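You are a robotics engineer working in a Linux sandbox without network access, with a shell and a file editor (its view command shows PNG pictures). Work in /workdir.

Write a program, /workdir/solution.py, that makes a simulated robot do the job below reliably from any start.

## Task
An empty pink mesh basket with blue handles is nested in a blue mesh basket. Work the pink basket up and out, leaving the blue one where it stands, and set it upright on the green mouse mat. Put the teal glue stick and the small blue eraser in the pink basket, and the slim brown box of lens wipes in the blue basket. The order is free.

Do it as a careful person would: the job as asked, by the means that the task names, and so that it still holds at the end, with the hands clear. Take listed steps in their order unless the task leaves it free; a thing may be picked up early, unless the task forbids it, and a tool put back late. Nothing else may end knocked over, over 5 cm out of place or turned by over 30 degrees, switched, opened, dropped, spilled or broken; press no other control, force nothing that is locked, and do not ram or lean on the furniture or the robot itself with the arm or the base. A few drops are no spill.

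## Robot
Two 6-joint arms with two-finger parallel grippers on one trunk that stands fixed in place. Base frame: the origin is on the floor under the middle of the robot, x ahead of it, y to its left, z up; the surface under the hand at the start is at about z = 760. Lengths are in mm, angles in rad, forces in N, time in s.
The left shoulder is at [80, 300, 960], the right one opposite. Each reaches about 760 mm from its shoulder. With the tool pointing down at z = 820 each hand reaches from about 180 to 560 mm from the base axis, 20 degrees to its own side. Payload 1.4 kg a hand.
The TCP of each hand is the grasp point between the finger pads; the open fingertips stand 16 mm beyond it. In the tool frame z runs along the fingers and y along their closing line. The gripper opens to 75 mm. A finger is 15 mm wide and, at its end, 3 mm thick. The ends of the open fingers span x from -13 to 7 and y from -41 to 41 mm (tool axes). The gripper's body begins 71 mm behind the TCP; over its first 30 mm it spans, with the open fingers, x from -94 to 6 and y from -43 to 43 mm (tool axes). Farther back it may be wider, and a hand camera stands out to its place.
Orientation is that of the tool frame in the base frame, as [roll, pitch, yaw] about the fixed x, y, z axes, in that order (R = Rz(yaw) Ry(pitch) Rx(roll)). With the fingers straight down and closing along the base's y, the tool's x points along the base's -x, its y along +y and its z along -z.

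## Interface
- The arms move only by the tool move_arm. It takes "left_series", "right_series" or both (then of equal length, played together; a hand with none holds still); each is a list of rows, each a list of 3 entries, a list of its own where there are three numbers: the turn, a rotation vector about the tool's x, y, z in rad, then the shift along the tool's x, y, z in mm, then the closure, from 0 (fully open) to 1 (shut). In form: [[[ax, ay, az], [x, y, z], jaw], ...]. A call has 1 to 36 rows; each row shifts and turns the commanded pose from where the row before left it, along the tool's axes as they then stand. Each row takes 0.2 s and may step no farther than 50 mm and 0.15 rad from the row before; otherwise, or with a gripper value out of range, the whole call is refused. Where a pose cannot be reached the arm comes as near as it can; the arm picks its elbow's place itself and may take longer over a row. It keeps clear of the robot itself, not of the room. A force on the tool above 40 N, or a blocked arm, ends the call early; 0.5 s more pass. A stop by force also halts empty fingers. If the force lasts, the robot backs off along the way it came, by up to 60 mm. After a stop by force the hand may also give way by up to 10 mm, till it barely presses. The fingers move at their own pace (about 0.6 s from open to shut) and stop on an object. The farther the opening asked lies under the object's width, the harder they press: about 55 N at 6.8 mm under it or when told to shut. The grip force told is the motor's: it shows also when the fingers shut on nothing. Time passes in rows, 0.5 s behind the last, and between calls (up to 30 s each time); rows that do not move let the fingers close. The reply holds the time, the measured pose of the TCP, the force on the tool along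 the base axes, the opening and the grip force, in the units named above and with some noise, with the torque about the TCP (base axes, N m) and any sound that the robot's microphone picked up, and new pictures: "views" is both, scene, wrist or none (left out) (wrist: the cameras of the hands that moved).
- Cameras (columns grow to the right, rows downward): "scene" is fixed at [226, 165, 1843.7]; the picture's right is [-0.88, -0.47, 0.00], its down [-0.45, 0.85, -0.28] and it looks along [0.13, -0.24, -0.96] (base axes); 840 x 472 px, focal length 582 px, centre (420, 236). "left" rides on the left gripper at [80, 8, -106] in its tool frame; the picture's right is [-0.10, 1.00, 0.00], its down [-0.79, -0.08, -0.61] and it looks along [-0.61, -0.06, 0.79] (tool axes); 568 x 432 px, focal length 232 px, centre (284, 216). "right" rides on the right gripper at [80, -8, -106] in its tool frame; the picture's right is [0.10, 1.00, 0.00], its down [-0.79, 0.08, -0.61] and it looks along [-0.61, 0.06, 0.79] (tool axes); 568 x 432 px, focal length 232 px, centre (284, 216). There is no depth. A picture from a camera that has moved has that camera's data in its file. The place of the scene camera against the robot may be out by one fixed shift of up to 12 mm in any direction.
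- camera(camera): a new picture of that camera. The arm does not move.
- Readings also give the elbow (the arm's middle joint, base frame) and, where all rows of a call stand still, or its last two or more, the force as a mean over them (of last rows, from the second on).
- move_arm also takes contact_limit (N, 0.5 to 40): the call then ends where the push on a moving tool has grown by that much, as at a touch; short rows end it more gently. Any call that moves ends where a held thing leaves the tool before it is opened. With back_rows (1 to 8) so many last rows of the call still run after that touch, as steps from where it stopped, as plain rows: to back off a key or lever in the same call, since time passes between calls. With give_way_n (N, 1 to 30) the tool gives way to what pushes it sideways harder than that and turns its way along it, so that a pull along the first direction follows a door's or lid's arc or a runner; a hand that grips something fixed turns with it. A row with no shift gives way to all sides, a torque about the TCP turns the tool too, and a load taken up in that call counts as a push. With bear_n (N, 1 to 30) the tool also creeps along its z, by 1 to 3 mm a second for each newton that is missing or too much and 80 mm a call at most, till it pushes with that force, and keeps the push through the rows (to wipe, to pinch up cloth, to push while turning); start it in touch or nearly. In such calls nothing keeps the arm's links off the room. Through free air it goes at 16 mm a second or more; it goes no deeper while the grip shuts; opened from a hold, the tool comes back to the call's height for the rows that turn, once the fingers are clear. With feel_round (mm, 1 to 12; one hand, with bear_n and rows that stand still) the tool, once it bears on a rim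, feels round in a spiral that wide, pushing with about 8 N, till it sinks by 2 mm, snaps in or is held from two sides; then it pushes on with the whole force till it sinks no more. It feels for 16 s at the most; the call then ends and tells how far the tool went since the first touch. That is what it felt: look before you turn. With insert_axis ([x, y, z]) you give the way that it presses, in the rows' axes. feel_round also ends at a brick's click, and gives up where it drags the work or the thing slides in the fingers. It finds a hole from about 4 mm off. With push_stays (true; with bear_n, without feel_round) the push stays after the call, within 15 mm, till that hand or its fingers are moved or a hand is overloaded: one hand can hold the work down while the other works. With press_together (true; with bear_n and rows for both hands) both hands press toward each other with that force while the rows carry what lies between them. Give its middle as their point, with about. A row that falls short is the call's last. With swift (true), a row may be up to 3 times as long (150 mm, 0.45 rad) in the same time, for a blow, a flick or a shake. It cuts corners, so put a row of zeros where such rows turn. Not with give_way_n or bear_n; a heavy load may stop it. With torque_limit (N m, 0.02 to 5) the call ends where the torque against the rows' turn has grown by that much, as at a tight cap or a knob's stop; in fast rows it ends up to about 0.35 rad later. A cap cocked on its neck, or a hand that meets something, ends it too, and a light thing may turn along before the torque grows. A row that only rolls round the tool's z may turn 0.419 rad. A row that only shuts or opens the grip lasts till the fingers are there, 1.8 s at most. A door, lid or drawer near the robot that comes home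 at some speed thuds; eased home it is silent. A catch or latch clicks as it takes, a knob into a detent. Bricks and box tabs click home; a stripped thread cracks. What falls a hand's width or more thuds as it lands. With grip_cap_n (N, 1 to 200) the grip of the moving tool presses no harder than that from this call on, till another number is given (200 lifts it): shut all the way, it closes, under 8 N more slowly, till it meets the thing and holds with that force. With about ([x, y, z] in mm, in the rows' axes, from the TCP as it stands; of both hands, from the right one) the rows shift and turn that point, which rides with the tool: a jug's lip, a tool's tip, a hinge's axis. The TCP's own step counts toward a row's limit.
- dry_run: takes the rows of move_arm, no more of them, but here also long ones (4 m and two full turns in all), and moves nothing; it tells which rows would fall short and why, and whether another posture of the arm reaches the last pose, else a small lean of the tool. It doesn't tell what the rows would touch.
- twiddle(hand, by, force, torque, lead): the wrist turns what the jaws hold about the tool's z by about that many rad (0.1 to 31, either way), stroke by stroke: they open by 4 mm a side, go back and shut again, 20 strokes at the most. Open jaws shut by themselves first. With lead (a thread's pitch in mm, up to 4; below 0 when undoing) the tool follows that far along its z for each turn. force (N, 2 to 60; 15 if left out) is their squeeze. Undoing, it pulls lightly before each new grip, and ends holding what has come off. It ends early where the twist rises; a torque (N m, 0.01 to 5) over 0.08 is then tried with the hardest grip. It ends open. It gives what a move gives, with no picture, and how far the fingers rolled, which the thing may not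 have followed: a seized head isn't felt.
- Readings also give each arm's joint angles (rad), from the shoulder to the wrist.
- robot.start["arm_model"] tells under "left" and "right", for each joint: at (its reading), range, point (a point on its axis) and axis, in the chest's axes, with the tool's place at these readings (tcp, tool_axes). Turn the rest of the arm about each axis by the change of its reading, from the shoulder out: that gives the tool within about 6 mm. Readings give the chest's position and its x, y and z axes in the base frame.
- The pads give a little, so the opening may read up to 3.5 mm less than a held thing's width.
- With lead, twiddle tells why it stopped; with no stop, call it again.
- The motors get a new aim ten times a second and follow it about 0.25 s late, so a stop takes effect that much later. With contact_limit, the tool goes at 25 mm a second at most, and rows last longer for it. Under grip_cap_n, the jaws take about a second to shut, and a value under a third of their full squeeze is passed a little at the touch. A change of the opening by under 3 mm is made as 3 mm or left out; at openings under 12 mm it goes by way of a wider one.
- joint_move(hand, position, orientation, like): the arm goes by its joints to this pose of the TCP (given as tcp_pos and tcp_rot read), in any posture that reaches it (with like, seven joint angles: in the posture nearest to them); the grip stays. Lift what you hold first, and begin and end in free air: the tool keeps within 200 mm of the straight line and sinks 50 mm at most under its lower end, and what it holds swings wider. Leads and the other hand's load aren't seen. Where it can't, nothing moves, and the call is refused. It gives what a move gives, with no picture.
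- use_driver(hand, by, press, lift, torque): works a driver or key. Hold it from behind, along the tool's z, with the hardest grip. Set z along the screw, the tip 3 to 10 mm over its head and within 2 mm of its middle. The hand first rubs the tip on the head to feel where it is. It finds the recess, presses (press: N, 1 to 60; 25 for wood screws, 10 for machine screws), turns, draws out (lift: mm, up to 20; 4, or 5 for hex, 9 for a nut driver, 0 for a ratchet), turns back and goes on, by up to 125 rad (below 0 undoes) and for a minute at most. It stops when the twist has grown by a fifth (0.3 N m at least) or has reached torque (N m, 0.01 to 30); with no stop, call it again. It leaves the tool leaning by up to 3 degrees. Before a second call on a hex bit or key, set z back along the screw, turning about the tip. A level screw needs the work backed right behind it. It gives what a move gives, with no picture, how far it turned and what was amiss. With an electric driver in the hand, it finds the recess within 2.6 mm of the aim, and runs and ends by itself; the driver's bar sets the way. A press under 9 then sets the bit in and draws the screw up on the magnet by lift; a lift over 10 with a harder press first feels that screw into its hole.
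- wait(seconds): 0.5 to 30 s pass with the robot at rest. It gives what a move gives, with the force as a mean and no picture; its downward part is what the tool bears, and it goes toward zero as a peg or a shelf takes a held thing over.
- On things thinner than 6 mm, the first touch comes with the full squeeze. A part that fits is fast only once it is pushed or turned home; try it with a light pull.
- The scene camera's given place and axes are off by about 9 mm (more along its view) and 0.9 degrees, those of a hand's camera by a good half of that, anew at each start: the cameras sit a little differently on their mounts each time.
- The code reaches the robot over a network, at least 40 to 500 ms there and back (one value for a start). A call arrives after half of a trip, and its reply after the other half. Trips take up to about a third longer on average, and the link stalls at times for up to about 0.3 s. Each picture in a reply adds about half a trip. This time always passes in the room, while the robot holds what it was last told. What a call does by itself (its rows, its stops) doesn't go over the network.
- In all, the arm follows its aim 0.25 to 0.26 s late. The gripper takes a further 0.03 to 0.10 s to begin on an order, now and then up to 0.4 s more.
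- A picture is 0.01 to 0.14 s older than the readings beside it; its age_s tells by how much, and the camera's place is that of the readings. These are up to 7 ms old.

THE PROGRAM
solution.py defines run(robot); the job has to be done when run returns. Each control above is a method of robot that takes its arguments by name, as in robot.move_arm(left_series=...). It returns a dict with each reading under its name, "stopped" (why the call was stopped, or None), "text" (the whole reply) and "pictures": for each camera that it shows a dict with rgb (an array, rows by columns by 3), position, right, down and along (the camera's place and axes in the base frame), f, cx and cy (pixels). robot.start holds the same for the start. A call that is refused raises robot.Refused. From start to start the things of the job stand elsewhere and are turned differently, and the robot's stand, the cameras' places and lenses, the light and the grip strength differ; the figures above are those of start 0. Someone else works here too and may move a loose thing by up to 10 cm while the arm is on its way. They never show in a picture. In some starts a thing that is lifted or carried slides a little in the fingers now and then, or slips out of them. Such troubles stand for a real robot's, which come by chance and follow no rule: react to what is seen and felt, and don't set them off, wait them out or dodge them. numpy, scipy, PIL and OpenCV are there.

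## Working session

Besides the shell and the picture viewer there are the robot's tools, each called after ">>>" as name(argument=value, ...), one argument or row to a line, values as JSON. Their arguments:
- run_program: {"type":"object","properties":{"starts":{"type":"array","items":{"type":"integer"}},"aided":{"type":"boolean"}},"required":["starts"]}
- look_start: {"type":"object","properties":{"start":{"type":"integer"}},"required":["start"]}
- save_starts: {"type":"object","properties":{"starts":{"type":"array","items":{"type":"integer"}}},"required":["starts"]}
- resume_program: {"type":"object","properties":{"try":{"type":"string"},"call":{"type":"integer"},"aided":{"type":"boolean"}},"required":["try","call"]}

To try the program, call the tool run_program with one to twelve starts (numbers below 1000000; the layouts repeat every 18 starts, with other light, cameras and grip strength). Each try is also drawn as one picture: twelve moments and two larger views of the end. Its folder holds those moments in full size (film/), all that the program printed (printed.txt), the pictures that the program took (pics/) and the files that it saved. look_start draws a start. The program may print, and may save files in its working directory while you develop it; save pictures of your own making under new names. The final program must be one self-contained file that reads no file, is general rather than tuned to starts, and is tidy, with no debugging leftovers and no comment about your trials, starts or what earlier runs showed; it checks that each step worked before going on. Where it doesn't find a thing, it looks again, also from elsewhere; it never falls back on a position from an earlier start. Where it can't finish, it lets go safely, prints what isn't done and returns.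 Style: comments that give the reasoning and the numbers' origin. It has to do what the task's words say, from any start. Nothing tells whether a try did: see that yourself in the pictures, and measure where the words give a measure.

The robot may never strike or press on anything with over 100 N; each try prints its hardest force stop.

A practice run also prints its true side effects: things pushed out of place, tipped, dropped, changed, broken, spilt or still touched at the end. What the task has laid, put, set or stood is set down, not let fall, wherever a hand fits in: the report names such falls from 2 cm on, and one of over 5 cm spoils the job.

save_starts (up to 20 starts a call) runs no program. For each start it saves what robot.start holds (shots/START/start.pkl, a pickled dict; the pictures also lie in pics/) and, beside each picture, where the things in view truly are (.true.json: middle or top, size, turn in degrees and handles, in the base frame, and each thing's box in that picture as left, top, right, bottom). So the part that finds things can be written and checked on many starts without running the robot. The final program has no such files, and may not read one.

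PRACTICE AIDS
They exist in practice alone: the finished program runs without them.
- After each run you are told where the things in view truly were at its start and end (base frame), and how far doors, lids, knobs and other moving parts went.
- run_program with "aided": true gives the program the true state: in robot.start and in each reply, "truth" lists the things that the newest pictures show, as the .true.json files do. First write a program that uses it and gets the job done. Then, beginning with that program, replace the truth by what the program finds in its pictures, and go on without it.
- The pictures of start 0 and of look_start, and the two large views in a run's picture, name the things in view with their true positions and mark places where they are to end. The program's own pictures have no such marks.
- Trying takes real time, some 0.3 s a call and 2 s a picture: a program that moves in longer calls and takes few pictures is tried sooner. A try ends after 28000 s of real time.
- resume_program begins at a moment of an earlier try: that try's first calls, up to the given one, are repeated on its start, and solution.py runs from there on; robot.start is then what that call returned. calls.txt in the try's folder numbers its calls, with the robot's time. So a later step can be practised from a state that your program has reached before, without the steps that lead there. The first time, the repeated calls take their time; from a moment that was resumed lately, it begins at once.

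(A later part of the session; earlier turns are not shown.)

```bash
cd /workdir/dev; cat p4_job.py p5_run.py
```

```text
# ---------------------------------------------------------------- choosing grips and places

ENOUGH = 15.0   # room round the hand beyond which more is no gain; errors are about 3 mm
TIGHT = 3.0     # least room with which a move is planned
ABOVE = 45.0    # height over a grip from which the last look is taken; the fingers are still clear
DIP = pose(Z * 25)   # the way along the fingers from over a lying thing to behind it


def grips_on(thing):
    """(cost, tool pose) of the ways to take a thing; a cost of 1 is worth 1 mm of room."""
    T = thing.pose
    if isinstance(thing, Basket):
        # Pinch a wall of the top basket 25 mm under the rim, with the fingers along its slope. The
        # long walls carry the handles' hinges, so the short ones come first.
        top, basket, depth = thing.top_pose(), thing.inner or thing, thing.size[2] - 25
        for axis, side, way, pitch in product((0, 1), (-1, 1), (-1, 1), (20, 28, 36, 44)):
            slope = np.arctan((basket.RIM - basket.foot)[axis] / 2 / basket.WALL_HEIGHT)
            outward = side * top[:3, axis]
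            tip = top[:3, 3] + outward * basket.half_at(np.array(depth))[axis] + Z * depth
            yield 8 * axis + (pitch - 20) / 8, hand_at(tip, heading_of(outward) + way * 90 * DEG,
                                                       pitch * DEG, way * slope)
    elif thing.stands(T):
        # Take the top 28 mm. At 30 degrees the wedge of the finger points straight down.
        for heading, pitch in product(range(0, 360, 15), (30, 22, 38)):
            yield abs(pitch - 30) / 4, hand_at(T[:3, 3] + Z * (thing.size[0] / 2 - 28), heading * DEG, pitch * DEG)
    else:
        # At 22 degrees both the fingers' flare and the camera clear the rim when set into a basket.
        for way, along, pitch, roll in product((1, -1), (0, -0.18, 0.18), (22, 15, 30, 38), (0, -9, 9)):
            tool = hand_at(T[:3, 3] + T[:3, 0] * along * thing.size[0], heading_of(way * T[:3, 0]),
                           pitch * DEG, roll * DEG)
            tips = apply(tool, hand_points(thing.openings(np.linalg.inv(tool) @ T)[0]))[:, 2].min()
            cost = abs(pitch - 22) / 5 + abs(roll) / 2 + abs(along) * thing.size[0] / 4
            yield cost, shifted(tool, Z * (thing.lowest(T) + 3 - tips))


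def spots_on(target, thing):
    """(cost, x, y) of the spots for a thing's middle, in the target's axes."""
    if isinstance(target, Mat):
        # 24 mm off the middle, the whole foot is still well on the mat. The hands reach best into a
        # basket that stands toward the robot.
        best = -24 * target.pose[0, :2]
        return [(np.linalg.norm(spot - best) / 6, *spot) for spot in product(range(-24, 25, 12), repeat=2)]
    spots = product((0, -7, 7, -14, 14, -22, 22, -30, 30, -38, 38), (0, -8, 8, -16, 16))
    # The eraser keeps out of the middle, which leaves the other end for the glue stick.
    return [(np.hypot(x, y) / 30 + thing.shares * max(0, 16 - abs(x)) / 2, x, y) for x, y in spots]


def clouds(tools, points):
    """The points in tool axes, at each of several tool poses."""
    tools = np.asarray(tools)
    return points @ tools[:, :3, :3].transpose(0, 2, 1) + tools[:, None, :3, 3]


class Planner:
    def __init__(self, world):
        self.world = world

    def room(self, tools, points, ignored):
        """Least room for the points on the way straight down to each tool pose."""
        cloud = clouds(tools, points)
        return np.min([self.world.room(cloud + Z * rise, ignored) for rise in (0, 25, 55)], axis=0)

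    def grips(self, thing, ignored=()):
        """(merit, arm, tool pose) of the grips that have room, the best first."""
        costs, tools = zip(*grips_on(thing))
        hand = hand_points(thing.openings(np.linalg.inv(tools[0]) @ thing.pose)[0])
        rooms = self.room(tools, hand, [thing, *ignored])
        merits = np.minimum(rooms, ENOUGH) - costs
        options = [(merit - arm.strain(tool), arm, tool) for merit, room, tool in zip(merits, rooms, tools)
                   for arm in self.world.arms if room > TIGHT]
        return sorted(options, key=lambda option: -option[0])

    def place(self, arm, thing, rest, hold, target, ignored=(), like=None):
        """(merit, tool pose) of the best way to set a held thing down on the target, or None.
        With no target, that is on a free spot of the desk. The hand keeps the turn of the pose
        like, unless another one is clearly better."""
        base, spots = (target.pose @ pose(Z * target.FLOOR), spots_on(target, thing)) if target else self.free_spots()
        is_basket, ignored = isinstance(thing, Basket), [thing, *ignored]
        candidates = list(product(range(0, 360, 90 if is_basket else 30), spots))
        tools = np.array([base @ pose([x, y, 0], turn(Z * yaw * DEG)) @ rest @ np.linalg.inv(hold)
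                          for yaw, (_, x, y) in candidates])
        costs = np.array([spot[0] + arm.strain(tool) for (_, spot), tool in zip(candidates, tools)])
        if like is not None:
            costs += [angle(tool, like) / (20 * DEG) for tool in tools]
        load = clouds(tools, apply(hold, thing.body))
        rooms = self.world.room(load, ignored)
        if isinstance(target, Basket):   # the load may come 5 mm closer to the walls, whose slope guides it
            rooms = np.minimum(self.world.room(load, ignored + [target]), target.depth_within(load).min(axis=1) + 5)
        # Outside the baskets, keep wider of other things: the hand has yet to get at them.
        merits = np.minimum(rooms / (1 if isinstance(target, Basket) else 3 if target else 6), ENOUGH) - costs
        hand = hand_points(thing.openings(hold)[1])
        least = 0 if arm.load else TIGHT   # the true grip may leave a little less room than the planned one
        # A flat thing may come down a little aslant, where the arm can't hold it level.
        lean = 0 if is_basket or thing.stands(rest) else 16 * DEG
        best, misses = (-np.inf, None), Counter()
        for i in np.argsort(-merits):
            yaw = candidates[i][0]
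            if merits[i] < best[0] or rooms[i] < least or misses[yaw] > 3:
                continue
            if self.room(tools[i:i + 1], hand, ignored)[0] < max(least, best[0] + costs[i]):
                continue
            tool = arm.within_reach(tools[i], lean)
            if tool is None:
                misses[yaw] += 1
                continue
            tool = shifted(tool, Z * (base[2, 3] - thing.lowest(tool @ hold)))
            room = self.room([tool], hand, ignored)[0]
            merit = min(merits[i], room - costs[i]) - angle(tool, tools[i]) / (3 * DEG)
            if room > least and merit > best[0]:
                best = merit, tool
        return None if best[1] is None else best

    def free_spots(self):
        """A base pose and spots on the bare desk."""
        spots = product(np.linspace(*self.world.strip(), 4), range(-450, 451, 50))
        return pose(Z * DESK), [(0, x, y) for x, y in spots if not any(
            other.holds(pose([x, y, DESK])) for other in self.world.known(Mat, Basket))]

    def transfer(self, thing, target, ignored=()):
        """(arm, tool pose) of the best grip with which the thing can also be set down, or None."""
        top, T, options, placeless = thing.inner or thing, thing.top_pose(), [], Counter()
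        for merit, arm, tool in self.grips(thing, ignored):
            # Three good grips of each arm are compared; ten with no place to go to rule an arm out.
            if sum(arm is option[1] for option in options) == 3 or placeless[arm] == 10:
                continue
            if arm.solve(tool) is not None and arm.solve(shifted(tool, Z * ABOVE)) is not None:
                place = self.place(arm, top, top.rest_at(T), np.linalg.inv(tool) @ T, target, ignored)
                if place:
                    options.append((merit + place[0], arm, tool))
                else:
                    placeless[arm] += 1
        dev_plan(thing, options)  #DEV
        return max(options, key=lambda option: option[0])[1:] if options else None

    def push(self, thing, target, ignored=()):
        """(arm, tool pose, shift) that pushes a lying thing to where it can be gripped, or None.
        From that pose the shut fingers first DIP behind the thing, which gets them under a rim, too."""
        if isinstance(thing, Basket) or thing.stands(thing.pose):
            return None
        T, body, arms, ignored = thing.pose, apply(thing.pose, thing.body), self.world.arms, [thing, *ignored]
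        shifts = []
        for way, length in product(range(0, 360, 30), (20, 45, 70)):
            shift = turn(Z * way * DEG) @ X * length
            rooms = self.world.room(body + np.linspace(0, shift, 6)[:, None], ignored)
            reach = min(np.linalg.norm((T[:3, 3] + shift - arm.pivots[0])[:2]) for arm in arms)
            if T[0, 3] + shift[0] > min(T[0, 3] - 1, self.world.strip()[0]) and rooms.min() > min(rooms[0] - 1, ENOUGH):
                shifts.append((min(rooms[-1], 60) - length / 8 - reach / 5, shift))
        hand = hand_points(0)
        leans = np.array(list(product(range(0, 360, 30), (20, 35), (0, -20, 20, -40, 40))))
        tools = [hand_at(np.zeros(3), *lean * DEG) for lean in leans]
        tools = [shifted(tool, -min(apply(tool, hand), key=lambda point: point[2])) for tool in tools]
        for _, shift in sorted(shifts, key=lambda option: -option[0])[:12]:
            # The fingers' lowest corner goes 7 mm behind the thing, at half its height.
            line = T[:3, 3] - np.outer(np.arange(80), shift / np.linalg.norm(shift))
            behind = np.array([shifted(tool, line[np.argmax(thing.room(line) > 7)]) for tool in tools])
            rooms = np.min([self.room(behind @ np.linalg.inv(DIP), hand, ignored),
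                            self.world.room(clouds(behind, hand), ignored),
                            self.room([shifted(tool, shift) for tool in behind], hand, ignored)], axis=0)
            options = [(min(room, ENOUGH) - abs(lean[2]) / 5 - arm.strain(tool), arm, tool)
                       for room, lean, tool in zip(rooms, leans, behind) for arm in arms if room > TIGHT]
            thing.pose = shifted(T, shift)
            helps, thing.pose = options and self.transfer(thing, target, ignored), T
            for _, arm, tool in sorted(options, key=lambda option: -option[0]) if helps else ():
                start = tool @ np.linalg.inv(DIP)
                if all(arm.solve(P) is not None for P in (shifted(start, Z * ABOVE), tool, shifted(tool, shift))):
                    return arm, start, shift
        return None


# ---------------------------------------------------------------- the job

class Job:
    def __init__(self, robot):
        self.arms = [Arm(robot, side) for side in ("right", "left")]
        # Sizes are measured on the things. The carton gets the lightest grip.
        self.mat = Mat()
        self.blue = Basket("blue basket", "slate", foot=(128., 89.))
        self.pink = Basket("pink basket", "pink", foot=(123., 78.5))
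        self.blue.nest(self.pink)
        box = Item("box of lens wipes", (112., 36., 17.), "brown", squeeze=10)
        eraser = Item("eraser", (56., 27., 16.), "blue", squeeze=15, shares=True)
        stick = Stick()
        # In this order: the eraser needs the hand deep in the basket, where the stick would be in its way.
        self.goals = {self.pink: self.mat, eraser: self.pink, stick: self.pink, box: self.blue}
        self.world = World(robot, self.arms, [self.mat, self.blue, self.pink, box, eraser, stick])
        self.planner = Planner(self.world)

    # ---- getting about

    def clear(self, arm, T):
        """T, raised till the hand and its load pass 20 mm over the tallest thing: the nested
        baskets, later the glue stick on a basket's floor."""
        level = DESK + (124 if self.blue.inner else 102) + 20
        return shifted(T, Z * max(0, level - apply(T, arm.points())[:, 2].min()))

    def rise(self, arm, pace=10):
        if distance(self.clear(arm, arm.tool), arm.tool) > 8:
            arm.go(self.clear(arm, arm.tool), pace)

    def swing(self, arm, T):
        """Go up and across to the clear height over T. Turning the joints evenly keeps the wrist
        within its range and the hand off the robot."""
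        self.rise(arm)
        path = np.linspace(arm.posture, arm.posture_for(self.clear(arm, T)), 6)[1:]
        if arm.play([arm.posture_for(self.clear(arm, arm.chain(q)[0])) for q in path], 25):
            raise Setback(f"the {arm.side} hand ran into something")

    def park(self, *arms):
        """Swing arms outward, out of the other one's way and out of the scene camera's view."""
        for arm in arms:
            outward = np.sign(arm.pivots[0, 1])
            T = hand_at(np.array([200, 600 * outward, DESK + 160]), 65 * DEG * outward, 10 * DEG)
            if distance(arm.tool, self.clear(arm, T)) > 60:
                self.swing(arm, T)

    def travel(self, arm, T):
        self.park(*(other for other in self.arms if other is not arm))
        self.swing(arm, T)

    # ---- looking

    def look(self, arm):
        return self.world.observe(self.world.view(arm))

    def survey(self):
        """Map everything anew with the scene camera."""
        self.park(*self.arms)
        world = self.world
        view = world.view()
        if self.pink.pose is None and self.blue.pose is not None and not self.blue.inner \
                and world.colour_inside(view, self.blue, self.pink) > world.colour_inside(view, self.blue, self.blue):
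            self.blue.nest(self.pink)   # it has slipped back
        world.observe(view)

    def source(self, thing):
        """What stands for a thing on the map: the nested baskets are seen as one."""
        return self.blue if thing is self.blue.inner else thing

    def find(self, thing):
        """Seek a thing with the scene camera, then with the hands: in the baskets and over the desk."""
        if self.source(thing).pose is None:
            self.survey()
        spots = [basket.pose[:2, 3] + X[:2] * 20 for basket in self.world.known(Basket) if isinstance(thing, Item)]
        # A hand's picture covers about 230 by 500 mm of the desk from this height.
        for x, y in spots + [(330, 400), (470, 400), (470, 130), (330, 130),
                             (330, -130), (470, -130), (470, -400), (330, -400)]:
            if self.source(thing).pose is not None:
                return
            arm = min(self.arms, key=lambda arm: abs(arm.pivots[0, 1] - y))
            tip = np.array([x, y, DESK + 160])
            self.travel(arm, hand_at(tip, arm.bearing(tip), 25 * DEG))
            self.look(arm)
        if self.source(thing).pose is None:
            raise Setback(f"the {thing.name} was not found")

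    # ---- handling

    def approach(self, arm, thing, tool, opening):
        """Bring the hand to the planned tool pose at a thing, following what the pictures show."""
        relative = np.linalg.inv(thing.pose) @ tool
        self.travel(arm, shifted(tool, Z * ABOVE) @ pose([20, 0, -60]))   # from here the camera sees all of it
        arm.set_jaw(opening)
        # Look, move over the thing and look again, till hand and thing are in line.
        for _ in range(4):
            if thing not in self.look(arm):
                thing.pose = None
                raise Setback(f"the {thing.name} is not where it was")
            planned, tool = tool, thing.pose @ relative
            if distance(tool, planned) > 60 or angle(tool, planned) > 15 * DEG \
                    or self.planner.room([tool], hand_points(opening), [thing])[0] < TIGHT - 2:
                raise Setback(f"things lie otherwise than planned round the {thing.name}")
            if distance(arm.tool, shifted(tool, Z * ABOVE)) < 13:
                break
            arm.go(shifted(tool, Z * ABOVE))
        dev_note('descend', arm, tool)  #DEV
        arm.lower(tool)
        dev_note('at grip', arm, tool, look=self.world)  #DEV
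        if distance(arm.tool, tool) > 9:
            raise Setback(f"the fingers were stopped on their way to the {thing.name}")
        return tool

    def push(self, thing, arm, tool, shift):
        behind = self.approach(arm, thing, tool, 0) @ DIP
        arm.go(behind, pace=4, within=4)
        dev_note('behind', arm, behind, look=self.world)  #DEV
        arm.go(shifted(behind, shift), pace=5)
        dev_note('pushed', arm, shifted(behind, shift), look=self.world)  #DEV
        self.world.put(thing, shifted(thing.pose, shift))
        self.rise(arm)
        if thing not in self.look(arm):
            thing.pose = None

    def pick(self, arm, thing, tool):
        """Take a thing (of nested baskets, the inner one) at the planned tool pose and lift it."""
        hold = np.linalg.inv(tool) @ thing.top_pose()
        opening = thing.openings(hold)[0]
        self.approach(arm, thing, tool, opening)
        top = thing.inner or thing
        arm.set_jaw(0, grip_cap_n=top.squeeze)
        if not arm.grips(top, hold):
            arm.set_jaw(opening)
            raise Setback(f"the fingers did not close on the {top.name}")
        # Closing centres the thing between the fingers; along them it stays where it was.
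        hold[[0, 2], 3] = (np.linalg.inv(arm.tool) @ thing.top_pose())[[0, 2], 3]
        arm.load, arm.hold, top.pose = top, hold, None
        if thing.inner:
            self.unnest(arm, thing)
        else:
            self.rise(arm, pace=6)
        dev_note('lifted', arm, tool, look=self.world)  #DEV

    def unnest(self, arm, outer):
        """Draw the held basket straight out. If the outer one isn't seen to stay, put it back in."""
        inner, seat = arm.load, arm.tool
        outer.nest(None)
        self.rise(arm, pace=4)
        top = arm.tool
        for back in (0, 30):   # a second look from farther back, where the load hides less
            arm.go(shifted(top, turn(Z * heading_of(top[:3, 0])) @ X * back))
            if outer in self.look(arm):
                return
        arm.go(top, within=4)
        arm.lower(shifted(seat, Z * -3), tries=1)
        outer.nest(inner)
        arm.load = None
        arm.set_jaw(inner.openings(arm.hold)[1])
        raise Setback(f"the {outer.name} was not seen to stay behind")

    def put(self, arm, rest, target, ignored=()):
        """Set the held thing down on the target (None: on the bare desk) and check that it is there."""
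        thing, tool, looked_from, sought = arm.load, arm.tool, None, target is None
        for _ in range(7):
            plan = self.planner.place(arm, thing, rest, arm.hold, target, ignored, like=tool)
            if plan is None:
                raise Setback(f"there is no room to set the {thing.name} down")
            tool = plan[1]
            dev_note('place', arm, tool)  #DEV
            if looked_from is None or distance(tool, looked_from) > 35 or angle(tool, looked_from) > 35 * DEG:
                self.travel(arm, tool)
                arm.go(self.clear(arm, tool))
                looked_from = tool
                if target not in self.look(arm) and not sought:   # someone may have moved it
                    looked_from, sought, target.pose = None, True, None
                    self.find(target)
                continue
            arm.go(self.clear(arm, tool), within=5)
            arm.lower(shifted(tool, Z * -5), tries=1)   # by as much as the floor's height may be off
            dev_note('down', arm, tool, look=self.world)  #DEV
            # The thing may have slid 15 mm down in the fingers, or may rest on an ignored one.
            if arm.tool[2, 3] < tool[2, 3] + 15 + sum(other.size[2] for other in ignored):
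                self.release(arm, rest)
                # On top of another thing its outline won't fit, but its colour shows: the cap, which is
                # the smallest patch, fills about 2 % of the basket's mouth.
                view = self.world.view(arm)
                if thing not in self.world.observe(view) and not (
                        isinstance(target, Basket) and self.world.colour_inside(view, target, thing) > 0.005):
                    thing.pose = None
                return
            looked_from = None   # it met something above the floor: go up and look again
        raise Setback(f"the {thing.name} did not get down to its place")

    def release(self, arm, rest):
        thing, T = arm.load, arm.tool @ arm.hold
        arm.load = None
        yaw = heading_of((T @ np.linalg.inv(rest))[:3, 0])
        self.world.put(thing, pose(self.world.ground(T[:3, 3], thing), turn(Z * yaw)) @ rest)
        arm.set_jaw(thing.openings(arm.hold)[1])
        self.rise(arm, pace=8)

    def carry(self, thing, target, arm, tool, ignored=()):
        rest = thing.rest_at(thing.pose)
        try:
            self.pick(arm, thing, tool)
            self.put(arm, rest, target, ignored)
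        finally:
            if arm.load:
                self.let_go(arm, rest)

    def let_go(self, arm, rest):
        """Get rid of a load without dropping it: on a free spot, or else straight down."""
        try:
            self.put(arm, rest, None)
        except Setback:
            if arm.load:
                arm.lower(shifted(arm.tool, Z * (DESK - 5 - arm.load.lowest(arm.tool @ arm.hold))))
                self.release(arm, rest)

    # ---- the whole

    def move(self, thing, target):
        """Bring a thing to its target. If the hand has no room for that, make room: push the thing
        into the open, or put another one aside."""
        self.find(thing)
        self.find(target)
        if self.is_done(thing):
            return
        source, planner = self.source(thing), self.planner
        others = [other for other in self.world.known(Item) if other is not thing]
        # Where a basket's floor has no room left, the thing may rest on what lies there.
        beneath = [other for other in others
                   if target is not self.mat and target.holds(other.pose) and not other.stands(other.pose)]
        for ignored in [[]] + [[other] for other in beneath]:
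            if plan := planner.transfer(source, target, ignored):
                return self.carry(source, target, *plan, ignored)
        if plan := planner.push(source, target, beneath):
            dlog('  DRAG', plan[0].side, dev_hpr(plan[1]), f1(plan[2]))  #DEV
            self.push(thing, *plan)
            raise Setback(f"the {thing.name} had to be pushed into the open")
        for other in others:
            if any(way(source, target, [other, *beneath]) for way in (planner.transfer, planner.push)) \
                    and (plan := planner.transfer(other, None)):
                return self.carry(other, None, *plan)
        self.survey()   # the map may be out of date
        raise Setback(f"no grip was found for the {thing.name}")

    def is_done(self, thing):
        target = self.goals[thing]
        if thing.pose is None or target.pose is None:
            return False
        return target.holds(thing.pose, thing.foot[1] / 2 if target is self.mat else 0)

    def work(self):
        """Work on the first open goal till a fresh survey shows none; six setbacks end a goal."""
        setbacks, surveyed = Counter(), False
        self.survey()
        for _ in range(40):
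            # Nothing can be sorted while the baskets are nested.
            open_goals = [thing for thing in self.goals if not self.is_done(thing) and setbacks[thing] < 6
                          and (thing is self.pink or not self.blue.inner)]
            if not open_goals and surveyed:
                return
            surveyed = False
            try:
                if open_goals:
                    dlog('MOVE', open_goals[0].name)  #DEV
                    self.move(open_goals[0], self.goals[open_goals[0]])
                else:
                    self.survey()
                    surveyed = True
            except Setback as setback:
                print(f"Setback: {setback}.")
                dlog('SETBACK', setback)  #DEV
                setbacks.update(open_goals[:1])


def run(robot):
    job = Job(robot)
    try:
        job.work()
    except (Setback, robot.Refused) as trouble:
        print(f"Gave up: {trouble}")
    for thing, target in job.goals.items():
        if not job.is_done(thing):
            print(f"Not done: the {thing.name} is not known to be on or in the {target.name}.")
```

```bash
cd /workdir/dev; cat hooks.py wrap.py t16.py t41.py x_slip.py x_hem.py ed.py
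```

```text
# ---- development hooks (not part of the final program)
import os, pickle, time
DEV = dict(n=0, truth={}, log=[], t=0, over=None, out=None, draw=True, verbose=False, dir='.', matches=[], events=[])
def dlog(*a):
    if DEV['out'] is None: DEV['out'] = open(DEV['dir'] + '/dev.txt', 'w')
    print(*a, file=DEV['out'], flush=True)
def f1(v): return np.array2string(np.asarray(v, float), precision=1, suppress_small=True, max_line_width=200)
def dev_move(arm, rows, options, reply):
    DEV['t'] = reply['t']; s = arm.side
    dlog(f"  [{reply['t']:.0f}s #{DEV.get('calls')}] {s[0]} {len(rows)}r {''.join(k[0] for k in options)} tool {f1(arm.tool[:3,3])} open {arm.opening} F {reply[s+'_contact_force']}", ('STOP ' + reply['stopped'].replace('the force on the tool changed by as much as was asked; the commanded pose now lies on the row', 'touch')[11:150].replace("'s line, as far along as the tool got", '')) if reply['stopped'] else '',
         ' '.join(l for l in reply['text'].split('\n') if 'sound' in l or 'hear' in l))
def dev_truth(reply):
    DEV['truth'] = {t['name']: t for t in reply.get('truth', []) if 'centre' in t and ('size' in t or 'mat' in t['name'])}
def dev_view(world, arm, reply):
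    DEV['n'] += 1; dev_truth(reply); DEV['matches'] = []
    DEV['events'].append(dict(n=DEV['n'], side=arm and arm.side, reply=reply, arms=dev_arms(world), nested=any(t.inner for t in world.things), unknown=[t.name for t in world.things if t.pose is None]))
def dev_arms(world): return {a.side: (a.read, a.q, a.opening, a.load and a.load.name, a.hold) for a in world.arms}
_put = World.put
def dev_put(world, thing, T):
    a = min(world.arms, key=lambda a: distance(a.tool, T))
    DEV['events'].append(dict(put=thing.name, side=a.side, hold=np.linalg.inv(a.tool) @ T, arms=dev_arms(world))); _put(world, thing, T)
World.put = dev_put
def dev_match(view, thing, edge, T, q, vis):
    DEV['matches'].append((thing, edge, T, q, vis))
def dev_fit(thing, q, d, m):
    if DEV['verbose'] or m > 20 and q > .75: dlog(f'      fit {thing.name} q {q:.2f} maha {m:.1f} {f1(d[:3])} {f1(d[3:6]/DEG)} {f1(d[6:8])} {d[8]/DEG:.1f}')
NAMES = {'nested baskets': 'blue basket', 'eraser': 'blue eraser', 'box of lens wipes': 'lens wipes box'}
def dev_err(thing, T):
    t = DEV['truth'].get(NAMES.get(thing.name, thing.name))
    if not t: return ''
    c = apply(T, Z * 39.5) if isinstance(thing, Basket) else T[:3, 3]
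    dy = (heading_of(T[:3, 0]) / DEG - t['yaw'] - (90 if thing.name == 'eraser' else 0) + 90) % 180 - 90
    return f"e{np.round(c - t['centre']).astype(int)}".replace('  ', ' ').replace('  ', ' ') + ('' if isinstance(thing, Stick) else f"{dy:.0f}d") + (f" tilt{t['tilt']}" if t['tilt'] else '')
def dev_load(arm, found):
    T = arm.tool @ (nudged(arm.hold, found[1]) if found else arm.hold)
    dlog(f"    load {arm.load.name}", found and f"q {found[0]:.2f} {f1(found[1][:3])} {f1(found[1][3:]/DEG)}", f"tilt {np.arccos(np.abs(T[2,:3]).max())/DEG:.0f}", dev_err(arm.load, T))
def dev_seen(world, view, seen):
    wanted = [t for t in world.things if t.pose is None and t not in [a.load for a in world.arms] + [o.inner for o in world.things]]
    best = {}
    if DEV['events']: DEV['events'][-1]['wanted'] = [t.name for t in wanted]
    for m in DEV['matches']:
        if m[0] not in best or m[3] > best[m[0]][3]: best[m[0]] = m
    a = view.arm
    dlog(f"  V{DEV['n']} {a.side if a else 'scene'}:", '; '.join(f"{t.name[:4]} q{best[t][3]:.2f}/{best[t][4]:.1f} " + (f"{dev_err(t, t.pose) or np.round(t.pose[:3,3]).astype(int)}" if t in seen else 'NO') for t in world.things if t in best and not (a and t is a.load)),
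         '-' + ','.join(t.name[:4] for t in wanted if t not in seen) if any(t not in seen for t in wanted) else '')
    if DEV['draw']:
        im = np.clip(view.rgb * 170, 0, 255).astype(np.uint8)
        for t, edge, T, q, vis in best.values():
            for h in t.hulls:
                c = view.project(T, h)
                if len(c) > 2: cv2.polylines(im, [cv2.convexHull(((c - .5) * 16).astype(np.int32))], True, (255, 255, 0) if t in seen else (0, 255, 255), 1, cv2.LINE_AA, 4)
            for u, v in edge[::2, :2].astype(int): im[min(v, im.shape[0] - 1), min(u, im.shape[1] - 1)] = (255, 0, 0)
        cv2.imwrite(f"{DEV['dir']}/v{DEV['n']:03d}.jpg", im[..., ::-1], [1, 90])
def dev_hpr(T):
    z = T[:3, 2]; h = heading_of(np.cross(T[:3, 1], Z)); zz = turn(-Z * h) @ z
    return f"{np.round(T[:3,3]).astype(int)} h{h/DEG:.0f} p{np.arctan2(zz[0], np.hypot(zz[1], zz[2]))/DEG:.0f} r{np.arctan2(zz[1], -zz[2])/DEG:.0f}"
def dev_plan(thing, options):
    dlog('  PLAN', thing.name, ' | '.join(f"{m:.1f} {a.side[0]} {dev_hpr(T)}" for m, a, T in sorted(options, key=lambda o: -o[0])[:2]))
class Recorder:
    def __init__(s, robot): s.r, s.start, s.Refused = robot, robot.start, robot.Refused; DEV['log'].append(('start', {}, robot.start)); DEV['calls'] = 0
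    def __getattr__(s, name):
        def call(**k):
            rep = getattr(s.r, name)(**k); DEV['calls'] += 1; DEV['log'].append((name, k, rep)); return rep
        return call
def dev_note(what, arm, tool, look=None):
    dlog(f"  {what}: want {dev_hpr(tool)} off {f1(step_between(tool, arm.tool)[:3])} {f1(step_between(tool, arm.tool)[3:]/DEG)}")
    if look and DEV.get('extra'):
        rep = look.robot.camera(camera=arm.side); dev_truth(rep); DEV['n'] += 1
        cv2.imwrite(f"{DEV['dir']}/v{DEV['n']:03d}.jpg", np.clip(View(rep['pictures'][arm.side], look.whites[arm.side]).rgb * 170, 0, 255).astype(np.uint8)[..., ::-1], [1, 90])
        dlog(f"  X{DEV['n']}", '; '.join(f"{k[:9]} {np.round(t['centre']).astype(int)} y{t['yaw']:.0f} t{t['tilt']}" for k, t in DEV['truth'].items() if k in ('pink basket', 'blue basket', 'glue stick', 'blue eraser', 'lens wipes box')), ('held ' + dev_err(arm.load, arm.tool @ arm.hold)) if arm.load else '')
def dev_orient(a, b): dlog(f"      orient {a:.3f} reversed {b:.3f}")
_run = run
def run(robot):
    import traceback
    r = Recorder(robot)
    try: _run(r)
    except Exception: dlog(traceback.format_exc()); print(traceback.format_exc()[-600:])
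    finally:
        dlog('END', DEV['t'], 'cpu', time.process_time()); pickle.dump((DEV['log'], DEV['events']), open('log.pkl', 'wb'))
# planner on the true layouts
from data import load,STARTS
from replay import code,Fake
import numpy as np,sys,time
S=code(); globals().update({k:v for k,v in S.__dict__.items() if not k.startswith('__') and k!='code'})
DEV['dir']='off'
def layout(s):
    st,T=load(s); T={**load(s+18)[1],**T}; job=Job(Fake(st)); mat,blue,pink,box,er,stick=job.world.things
    def at(n,dy=0): t=T[n]; return pose([*t['centre'][:2],DESK],turn(Z*(t['yaw']+dy)*DEG))
    mat.pose=at('green mouse mat'); blue.pose=at('blue basket' if 'blue basket' in T else 'pink basket'); box.pose=at('lens wipes box')@box.rests[0]; er.pose=at('blue eraser',90)@er.rests[0]; stick.pose=at('glue stick')@stick.rests[0]
    job.world.first_x={t:t.pose[0,3] for t in job.world.known(Thing)}
    return job
if __name__=='__main__':
  for s in (list(map(int,sys.argv[1:])) or range(18)):
    job=layout(s); P,w=job.planner,job.world; line=f'{s:2d}'
    for thing,target in job.goals.items():
        seen=job.source(thing); t0=time.process_time(); p=P.transfer(seen,target)
        if not p: line+=f' | {thing.name} NO PLAN'; continue
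        arm,tool=p; T0=seen.top_pose(); hold=np.linalg.inv(tool)@T0
        r1=P.room([tool],hand_points(thing.openings(hold)[0]),[seen])[0]
        m,pl=P.place(arm,thing,thing.rest_at(T0),hold,target)
        r2=P.room([pl],hand_points(thing.openings(hold)[1]),[thing])[0]; r3=w.room(apply(pl@hold,thing.body),[thing])
        thing.pose=pl@hold; tilt=np.arccos(min(1,np.abs(thing.pose[2,:3]).max()))/DEG
        job.blue.nest(None); hp=lambda T: dev_hpr(T).split('] ')[1].replace(' ','')
        line+=f" | {arm.side[0]} {hp(tool)} {r1:.0f}>{hp(pl).split('p')[0]} {r2:.0f},{r3:.0f} @{','.join(str(int(v)) for v in np.round(apply(np.linalg.inv(target.pose),thing.pose[:3,3])[:2]))}"+(f' t{tilt:.0f}' if tilt>1 else '')
    print(line)
# logic-only Monte Carlo: perfect perception and execution, random displacements.  t41.py mode seed0 n
from t16 import *
import t16
mode,seed0,n=sys.argv[1],int(sys.argv[2]),int(sys.argv[3])
LO,HI=map(int,sys.argv[4:6]) if sys.argv[4:] else (8,30)
def trial(seed):
    rng=np.random.default_rng(seed); s=seed%18; job=layout(s); w,P=job.world,job.planner; mat,blue,pink,box,er,stick=w.things; steps=[]; state={}
    victim={'move':[er,box,stick,er,box][seed//18%5],'lie':stick,'in':[er,box,stick][seed//18%3]}[mode]
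    def footprint_room(t):
        pts=apply(t.pose,t.body); r=[]
        for o in w.known(Basket,Item):
            if o is t: continue
            q=pts.copy(); q[:,2]=o.pose[2,3]+(82 if isinstance(o,Basket) else 0); r.append((-o.depth_within(q)-3).min() if isinstance(o,Basket) else o.room(q).min())
        return min(r) if w.room(pts,[t])>0 else -99
    def disturb(t):
        T=t.pose
        for _ in range(300):
            if mode=='move':
                t.pose=nudged(T,np.r_[turn(Z*rng.uniform(0,7))@X*rng.uniform(40,100),0,0,rng.normal()*.2]); t.pose[2,3]=w.ground(t.pose[:,3],t)[2]+t.rests[0][2,3]
                if LO<footprint_room(t)<HI and t.pose[0,3]>blue.pose[0,3]-140: break
            elif mode=='lie':
                t.pose=pose(w.ground(T[:2,3]+rng.normal(size=2)*45,t),turn(Z*rng.uniform(0,7)))@t.rests[1]
                if w.room(apply(t.pose,t.body),[t])>0 and t.pose[0,3]>blue.pose[0,3]-160 and not pink.holds(t.pose) and not blue.holds(t.pose): break
            else:
                b=pink if t is box else blue
                t.pose=pose(w.ground(b.pose[:2,3]+rng.normal(size=2)*25,t),turn(Z*rng.uniform(0,7)))@t.rests[1 if t is stick else 0]
                if w.room(apply(t.pose,t.body),[t])>-1 and b.holds(t.pose): break
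        else: t.pose=T
        steps.append(f'<{t.name[:3]} {t.pose[:2,3].round()} y{heading_of(t.pose[:3,0])/DEG:.0f} room {w.room(apply(t.pose,t.body),[t]):.0f}>')
    def find(t):
        if t is victim and not state.get('d'): state['d']=1; disturb(t)
    def pick(arm,thing,tool):
        top=thing.inner or thing; arm.hold=np.linalg.inv(tool)@thing.top_pose(); arm.load=top; top.pose=None
        if thing.inner: thing.nest(None)
        state['tool']=tool
    def put(arm,rest,target,ignored=()):
        t=arm.load; p=P.place(arm,t,rest,arm.hold,target,ignored,like=state['tool']); T=p[1]@arm.hold; arm.load=None
        t.pose=pose(w.ground(T[:3,3],t),turn(Z*heading_of((T@np.linalg.inv(rest))[:3,0])))@rest
        steps.append(t.name[:3]+('' if target else '-aside')+('-on' if ignored else ''))
    def drag(thing,arm,tool,shift): thing.pose=shifted(thing.pose,shift); steps.append(f'DRAG{shift[:2].round()} {dev_hpr(tool).split("] ")[1]}')
    job.find,job.pick,job.put,job.push,job.survey=find,pick,put,drag,lambda:None
    S.__dict__['print']=lambda *a,**k:None
    t0=time.process_time(); job.work(); ok=all(job.is_done(t) for t in job.goals)
    if not ok: steps.append(str({t.name[:4]:t.pose[:2,3].round().tolist() for t in w.things}))
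    print(seed,s,'OK' if ok else 'FAIL',' '.join(steps),f'{time.process_time()-t0:.0f}s',flush=True)
for seed in range(seed0,seed0+n): trial(seed)

# forced slips: SLIPS[start basket xy-independent] name -> (height over grip, sideways distance)
_command = Arm.command
def slipping(self, rows, **options):
    if not self.load: DEV['from'] = None; return _command(self, rows, **options)
    if DEV['from'] is None: DEV['from'] = self.read[:3, 3].copy()
    key = self.load.name[:4]
    if key not in SLIPS or options: return _command(self, rows, **options)
    T = self.read
    for i, r in enumerate(rows):
        T = T @ pose(r[1], turn(r[0])); d = T[:3, 3] - DEV['from']
        if d[2] > SLIPS[key][0] and np.hypot(*d[:2]) >= SLIPS[key][1]:
            del SLIPS[key]; dlog('FORCED SLIP', key, f1(d))
            _command(self, rows[:i + 1])
            w = 1 - (self.opening + (22 if key == 'pink' else 5)) / 75
            _command(self, [[[0, 0, 0], [0, 0, 0], w]] * 2)
            return _command(self, [r[:2] + [w] for r in rows[i + 1:i + 6]] + [[[0, 0, 0], [0, 0, 0], 1.0]] * 3) or 'slip'
    return _command(self, rows, **options)
Arm.command = slipping
_run2 = run
def run(robot):
    global SLIPS
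    SLIPS = [dict(pink=(35, 0), glue=(100, 20), box_=(0, 0)), dict(pink=(70, 0), eras=(90, 60), glue=(100, 50)),
             dict(pink=(50, 170), glue=(90, 30))][int(robot.start['pictures']['scene']['rgb'].sum()) % 3 if PICK is None else PICK]
    SLIPS['box '] = (100, 80); dlog('SLIPS', SLIPS)
    _run2(robot)
PICK = None

# before a flat item is moved, push it up to the nearest basket
_move = Job.move
def hem(self, thing, target):
    if isinstance(thing, Item) and not isinstance(thing, Stick) and thing.name not in DEV.setdefault('hemmed', []):
        DEV['hemmed'].append(thing.name); self.find(thing); w = self.world
        for _ in range(2):
            T = thing.pose; b = min(w.known(Basket), key=lambda b: distance(b.pose, T)); u = (b.pose[:3, 3] - T[:3, 3]) * [1, 1, 0]; u /= np.linalg.norm(u)
            def gap(s):
                q = apply(T, thing.body) + u * s; q[:, 2] = DESK + 82; return (-b.depth_within(q) - 3).min()
            s = next(s for s in range(400) if gap(s) < 8)
            if s < 10: break
            s = min(s, 130); line = T[:3, 3] - np.outer(np.arange(80), u); spot = line[np.argmax(thing.room(line) > 7)]; hand = hand_points(0); best = []
            for h, p, r in product(range(0, 360, 30), (20, 35), (0, -20, 20)):
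                t = hand_at(np.zeros(3), h * DEG, p * DEG, r * DEG); t = shifted(t, spot - min(apply(t, hand), key=lambda x: x[2])); st = t @ np.linalg.inv(DIP)
                room = self.planner.room([st, shifted(t, u * s / 2), shifted(t, u * s)], hand, [thing]).min()
                for a in self.arms:
                    if room > 5 and all(a.solve(P) is not None for P in (shifted(st, Z * 45), t, shifted(t, u * s))): best.append((min(room, 15) - a.strain(t) - abs(r) / 5, a, st))
            if not best: break
            _, a, st = max(best, key=lambda o: o[0]); dlog('HEM', thing.name, f1(u * s)); self.push(thing, a, st, u * s); self.find(thing)
    return _move(self, thing, target)
Job.move = hem
def sub(p, pairs):
    p='/workdir/dev/'+p; s=open(p).read()
    for a,b in pairs:
        assert s.count(a)==1,(p,a,s.count(a))
        s=s.replace(a,b)
    open(p,'w').write(s)
def between(p,a,b,new):
    p='/workdir/dev/'+p; s=open(p).read(); i=s.index(a); j=s.index(b,i) if b else len(s); open(p,'w').write(s[:i]+new+s[j:])
```

```bash
cd /workdir; ls runs | tail -30; grep -n "MOVE\|PLAN\|SETBACK\|HEM\|DRAG" runs/016_start29/dev.txt | head -60
```

```text
009_start0
009_start1
009_start2
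009_start3
009_start4
009_start5
010_start10
010_start11
010_start6
010_start7
010_start8
010_start9
011_start12
011_start13
011_start14
011_start15
011_start16
011_start17
012_start15
013_start20
013_start21
014_start22
014_start23
015_start24
015_start25
015_start26
015_start27
016_start29
016_start33
016_start35
6:MOVE pink basket
7:  PLAN blue basket 10.0 r [491 -36 875] h1 p20 r13 | 9.0 r [489 -36 874] h1 p28 r13
40:MOVE eraser
41:HEM eraser [47.4  7.8 -0. ]
60:HEM eraser [17.7 11.3 -0. ]
78:SETBACK the right hand ran into something
79:MOVE eraser
80:  PLAN eraser -12.7 r [ 419 -311  784] h78 p30 r-9 | -14.6 r [ 416 -323  784] h78 p38 r-9
85:SETBACK things lie otherwise than planned round the eraser
86:MOVE eraser
87:  PLAN eraser -22.7 r [ 427 -320  784] h80 p38 r-9
119:MOVE glue stick
120:  PLAN glue stick 12.4 r [ 388 -194  843] h30 p30 r-0 | 12.2 r [ 387 -190  843] h0 p30 r0
152:MOVE box of lens wipes
153:  PLAN box of lens wipes -6.8 l [537 225 780] h-115 p22 r0 | -7.4 l [526 195 785] h65 p22 r9
155:SETBACK the left hand can't reach a place on its way
156:MOVE box of lens wipes
157:  PLAN box of lens wipes -6.8 l [537 225 780] h-115 p22 r0 | -7.4 l [526 195 785] h65 p22 r9
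158:SETBACK the left hand can't reach a place on its way
159:MOVE box of lens wipes
160:  PLAN box of lens wipes -6.8 l [537 225 780] h-115 p22 r0 | -7.4 l [526 195 785] h65 p22 r9
161:SETBACK the left hand can't reach a place on its way
162:MOVE box of lens wipes
163:  PLAN box of lens wipes -6.8 l [537 225 780] h-115 p22 r0 | -7.4 l [526 195 785] h65 p22 r9
164:SETBACK the left hand can't reach a place on its way
165:MOVE box of lens wipes
166:  PLAN box of lens wipes -6.8 l [537 225 780] h-115 p22 r0 | -7.4 l [526 195 785] h65 p22 r9
167:SETBACK the left hand can't reach a place on its way
168:MOVE box of lens wipes
169:  PLAN box of lens wipes -6.8 l [537 225 780] h-115 p22 r0 | -7.4 l [526 195 785] h65 p22 r9
170:SETBACK the left hand can't reach a place on its way
```

```bash
cd /workdir/dev; export OMP_NUM_THREADS=1 OPENBLAS_NUM_THREADS=1; cat replay.py | head -60; time python3 t16.py
```

```text
"""Replay the pictures of recorded runs through the present perception code."""
import sys, os, pickle, types, glob
os.chdir('/workdir'); sys.path.insert(0, 'dev')
def code(extra=''):
    m = types.ModuleType('sol')
    src = ''.join(open(f'dev/{p}.py').read() for p in ('p1_geom', 'p2_arm', 'p3_see', 'p4_job', 'p5_run', 'hooks'))
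    exec(compile(src + extra, 'sol', 'exec'), m.__dict__); return m
class Fake:
    Refused = RuntimeError
    def __init__(s, start): s.start = start
    def camera(s, camera): return s.reply
def replay(run, S, out=None, draw=True, upto=999, each=None):
    log, events = pickle.load(open(f'{run}/log.pkl', 'rb'))
    d = out or f'off/{os.path.basename(run)}'; os.makedirs(d, exist_ok=True)
    S.DEV.update(n=0, dir=d, out=None, draw=draw, events=[])
    r = Fake(log[0][2]); job = S.Job(r); W = job.world
    by = {t.name: t for t in W.things}; arms = {a.side: a for a in W.arms}
    for e in events:
        for side, (read, q, opening, load, hold) in e['arms'].items():
            a = arms[side]; a.read, a.q, a.opening = read, q, opening
            if load and (a.load is not by[load]): a.hold = hold; by[load].pose = None
            a.load = by[load] if load else None
        if 'put' in e:
            a = arms[e['side']]; t = by[e['put']]; T = a.tool @ e['hold']; rest = t.rest_at(T)
            yaw = S.heading_of((T @ S.np.linalg.inv(rest))[:3, 0])
            S._put(W, t, S.pose(W.ground(T[:3, 3], t), S.turn(S.Z * yaw)) @ rest); continue
        if e['n'] > upto: break
        if bool(job.blue.inner) != e['nested']: job.blue.nest(job.pink if e['nested'] else None)
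        r.reply = e['reply']; S.DEV['n'] = e['n'] - 1
        a = arms.get(e['side'])
        v = W.view(a)
        seen = W.observe(v)
        if each: each(e, job, v, seen)
    return job
if __name__ == '__main__':
    S = code()
    for run in sys.argv[1:]: replay(run, S)
 0 | r h0p20r13 100>h0 52,48 @0,-24 | r h-40p22r0 14>h90 9,8 @22,0 | r h-15p30r0 37>h17 15,8 @-38,-16 | l h-71p22r0 68>h-90 6,4 @0,0
 1 | r h0p28r13 82>h-0 96,48 @0,-12 | r h15p22r0 33>h90 9,8 @22,0 | r h15p30r-0 35>h13 15,8 @-38,-16 | l h80p22r-0 49>h-90 6,4 @0,0
 2 | r h0p20r13 68>h0 100,82 @0,-24 | r h65p30r-0 17>h-0 8,8 @14,0 | r h60p30r0 34>h17 18,8 @-30,-16 | l h-16p22r0 100>h-90 6,4 @0,0
 3 | r h0p20r13 71>h0 93,40 @0,-24 | r h9p38r-0 16>h90 4,16 @-14,0 | r h45p30r-0 54>h-0 14,8 @38,-16 | l h17p22r0 100>h-90 6,4 @0,0
 4 | r h0p20r13 89>h0 100,44 @0,-24 | r h30p22r-0 25>h90 9,8 @22,0 | r h30p30r-0 26>h17 15,8 @-38,-16 | l h16p22r0 60>h-90 6,4 @0,0
 5 | r h0p20r13 18>h0 100,52 @0,-24 | r h45p30r-0 15>h90 8,16 @-14,0 | r h30p30r-0 21>h-5 15,8 @38,-16 | l h49p15r0 19>h-90 6,4 @0,0
 6 | r h0p20r13 100>h0 92,66 @0,-24 | r h-10p30r-0 13>h0 8,8 @14,0 | r h15p30r-0 52>h12 20,8 @-30,-16 | l h-89p22r9 20>h-90 5,4 @0,8
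 7 | r h0p20r13 69>h0 100,71 @0,-24 | r h87p22r0 40>h90 9,8 @22,0 | r h30p30r-0 51>h13 15,8 @-38,-16 | l h13p22r0 25>h-90 6,4 @0,0
 8 | r h0p20r13 84>h0 100,82 @0,-24 | r h86p22r-0 39>h90 9,8 @22,0 | r h45p30r-0 63>h22 15,8 @-38,-16 | l h62p22r0 100>h-90 6,4 @0,0
 9 | r h0p20r13 8>h0 100,61 @0,-24 | r h-47p22r-0 28>h90 9,8 @22,0 | r h60p30r0 15>h17 15,8 @-38,-16 | l h49p15r-9 16>h-90 5,-3 @-7,-8
10 | r h0p20r13 69>h0 100,72 @0,-24 | r h34p30r-0 24>h-0 8,8 @14,0 | r h45p30r-0 48>h28 21,16 @-30,-8 | l h35p22r0 96>h-90 6,4 @0,0
11 | r h0p20r13 100>h0 100,56 @0,-24 | r h75p30r0 13>h90 8,16 @-14,0 | r h30p30r-0 40>h4 13,8 @38,-16 | l h66p15r-0 12>h-90 6,4 @0,0
12 | r h0p20r13 39>h0 100,75 @0,-24 | r h-23p30r0 22>h-0 8,8 @14,0 | r h45p30r-0 18>h6 22,8 @-30,-16 | l h-44p22r0 42>h-90 6,4 @0,0
13 | r h0p20r13 69>h0 100,57 @0,-24 | r h-23p30r9 16>h-0 7,8 @-22,0 | r h45p30r-0 56>h-1 24,8 @22,-16 | l h84p22r-0 25>h-90 6,4 @0,0
14 | r h0p20r13 98>h0 100,50 @0,0 | r h86p15r-9 17>h90 5,8 @22,8 | r h15p30r-0 39>h10 15,8 @-38,-16 | l h71p22r0 76>h-90 6,4 @0,0
15 | r h0p20r13 68>h0 100,67 @0,-24 | r h54p30r-9 22>h-0 7,8 @22,0 | r h30p30r-0 27>h-1 24,8 @-22,-16 | l h26p22r-0 46>h-90 6,4 @0,0
16 | r h0p20r13 79>h0 100,48 @0,-24 | r h32p30r-9 14>h-0 6,-0 @22,8 | r h45p30r-0 40>h25 16,8 @-22,-16 | l h100p15r0 18>h-90 6,4 @0,0
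17 | r h0p20r13 84>h0 100,48 @0,0 | r h-73p22r9 17>h-0 5,-0 @-22,-8 | r h15p30r-0 35>h6 22,8 @22,-16 | l h26p22r-0 100>h-90 6,4 @0,0
real	2m33.215s
user	2m27.371s
sys	0m0.351s
```

```bash
cd /workdir; sed -n 40,86p runs/016_start29/dev.txt | cut -c1-260
```

```text
MOVE eraser
HEM eraser [47.4  7.8 -0. ]
  [68s #32] r 26r  tool [ 305.4 -292.8  900.3] open 39.6 F [4.2, 1.6, 0.3]  
  [71s #33] r 3r  tool [ 304.7 -292.2  900.7] open 0.0 F [0.7, -0.3, -0.7]  
  V10 right: eras q0.88/1.0 e[11 -3 0]-0d; glue q0.90/1.0 e[10 -2 0] 
  [74s #35] r 11r  tool [ 352.1 -269.7  848.3] open 0.0 F [-2.5, -0.6, 0.6]  
  V11 right: eras q0.88/1.0 e[11 -2 0]-0d 
  descend: want [ 352 -267  806] h30 p35 r0 off [ 1.4 -3.  42.2] [-0.2  0.4 -0.3]
  [76s #37] r 6r  tool [ 352.  -268.9  826.5] open 0.0 F [2.2, -1.2, 2.3]  
  [78s #38] r 7r  tool [ 350.8 -266.3  806.2] open 0.0 F [0.5, 1.0, 3.0]  
  at grip: want [ 352 -267  806] h30 p35 r0 off [-0.9  1.1  0.6] [ 0.3 -0.1  0.3]
  X12 pink bask [ 519 -232  802] y-90 t0; glue stic [ 384 -191  808] y56 t0; blue eras [ 411 -301  768] y169 t0; lens wipe [513 203 768] y66 t0; blue bask [490  44 799] y-91 t0 
  [80s #40] r 10r  tool [ 365.3 -260.9  785.2] open 0.0 F [0.5, -1.9, 1.2]  
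  behind: want [ 364 -260  785] h30 p35 r0 off [ 1.1 -0.6  0.1] [-0.1  0.1 -0.2]
  X13 pink bask [ 519 -232  802] y-90 t0; glue stic [ 384 -191  808] y56 t0; blue eras [ 411 -301  768] y169 t0; lens wipe [513 203 768] y66 t0; blue bask [490  44 799] y-91 t0 
  [83s #42] r 11r  tool [ 410.7 -252.8  786.1] open 0.0 F [-3.9, -0.8, 0.7]  
  pushed: want [ 412 -253  785] h30 p35 r0 off [-0.9 -0.3  1. ] [-0.1 -0.1 -0.1]
  X14 pink bask [ 519 -232  802] y-90 t0; glue stic [ 384 -191  808] y56 t0; blue eras [ 411 -301  768] y169 t0; lens wipe [513 203 768] y66 t0; blue bask [490  44 799] y-91 t0 
  [87s #44] r 16r  tool [ 411.5 -252.5  900.6] open 0.0 F [2.0, 0.2, -2.5]  
  V15 right: gree q0.97/0.5 e[10 -2 -1]-0d; pink q0.78/0.8 e[11 -2 0]0d; eras q0.88/0.6 e[10 -2 0]-2d; glue q0.97/1.0 e[10 0 0] 
HEM eraser [17.7 11.3 -0. ]
  [92s #46] r 17r  tool [ 326.7 -317.6  897.8] open 0.0 F [3.9, 0.9, 0.9]  
  [93s #47] r 3r  tool [ 326.7 -317.6  897.7] open 0.0 F [2.6, 1.4, 1.6]  
  V16 right: pink q0.79/0.8 e[11 -3 0]0d; eras q0.87/1.0 e[11 -3 0]-2d; glue q0.94/1.0 e[10 -1 0] 
  [96s #49] r 7r  tool [ 376.6 -321.6  848.5] open 0.0 F [-2.1, 0.5, -0.4]  
  V17 right: eras q0.91/1.0 e[11 -3 0]-1d; glue q0.19/1.0 NO 
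  descend: want [ 380 -321  806] h1 p35 r-0 off [-2.4 -1.8 42.4] [-0.   0.4 -0.8]
  [98s #51] r 6r  tool [ 381.2 -320.4  828.5] open 0.0 F [0.1, 0.0, 2.9]  
  [100s #52] r 7r  tool [ 379.1 -321.9  804.6] open 0.0 F [-0.5, 1.6, 2.0]  
  at grip: want [ 380 -321  806] h1 p35 r-0 off [-0.6 -1.1 -1. ] [-0.2  0.  -0.1]
  X18 pink bask [ 519 -232  802] y-90 t0; glue stic [ 384 -191  808] y56 t0; blue eras [ 411 -301  768] y169 t0; lens wipe [513 203 768] y66 t0; blue bask [490  44 799] y-91 t0 
  [102s #54] r 9r  tool [ 393.5 -321.7  789.9] open 0.0 F [-7.7, 0.1, 8.9]  
  [104s #55] r 4r  tool [ 394.4 -320.9  789.5] open 0.0 F [-9.0, -1.0, 14.5]  
  [105s #56] r 4r  tool [ 396.2 -320.8  789.2] open 0.0 F [-11.4, -1.8, 17.3]  
  behind: want [ 394 -320  785] h1 p35 r-0 off [ 2.1 -0.4  4.1] [-0.3 -0.3 -0.1]
  X19 pink bask [ 519 -232  802] y-90 t0; glue stic [ 384 -191  808] y56 t0; blue eras [ 415 -301  767] y169 t1; lens wipe [513 203 768] y66 t0; blue bask [490  44 799] y-91 t0 
  [107s #58] r 6r  tool [ 400.3 -319.5  788.5] open 0.0 F [-18.9, -3.5, 27.7]  
  [109s #59] r 5r  tool [ 398.  -322.6  788.6] open 0.0 F [-1.3, -0.8, 2.7] STOP row 5 (right hand): the force on the tool passed its limit at 43 N (the readings are from after the stop); the commanded pose is now the me 
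SETBACK the right hand ran into something
MOVE eraser
  PLAN eraser -12.7 r [ 419 -311  784] h78 p30 r-9 | -14.6 r [ 416 -323  784] h78 p38 r-9
  [114s #60] r 16r  tool [ 398.6 -320.3  897.3] open 0.0 F [-0.1, 0.7, -2.5]  
  [120s #61] r 29r  tool [ 401.3 -357.7  898. ] open 0.0 F [-4.3, 2.4, -0.3]  
  [122s #62] r 3r  tool [ 401.7 -358.   898.4] open 49.5 F [-3.7, 0.8, -0.4]  
  V20 right: gree q0.95/0.8 e[10 -3 -1]-0d; pink q0.79/0.8 e[12 -2 0]0d; eras q0.73/1.0 e[10 -1 0]-1d 
SETBACK things lie otherwise than planned round the eraser
MOVE eraser
```

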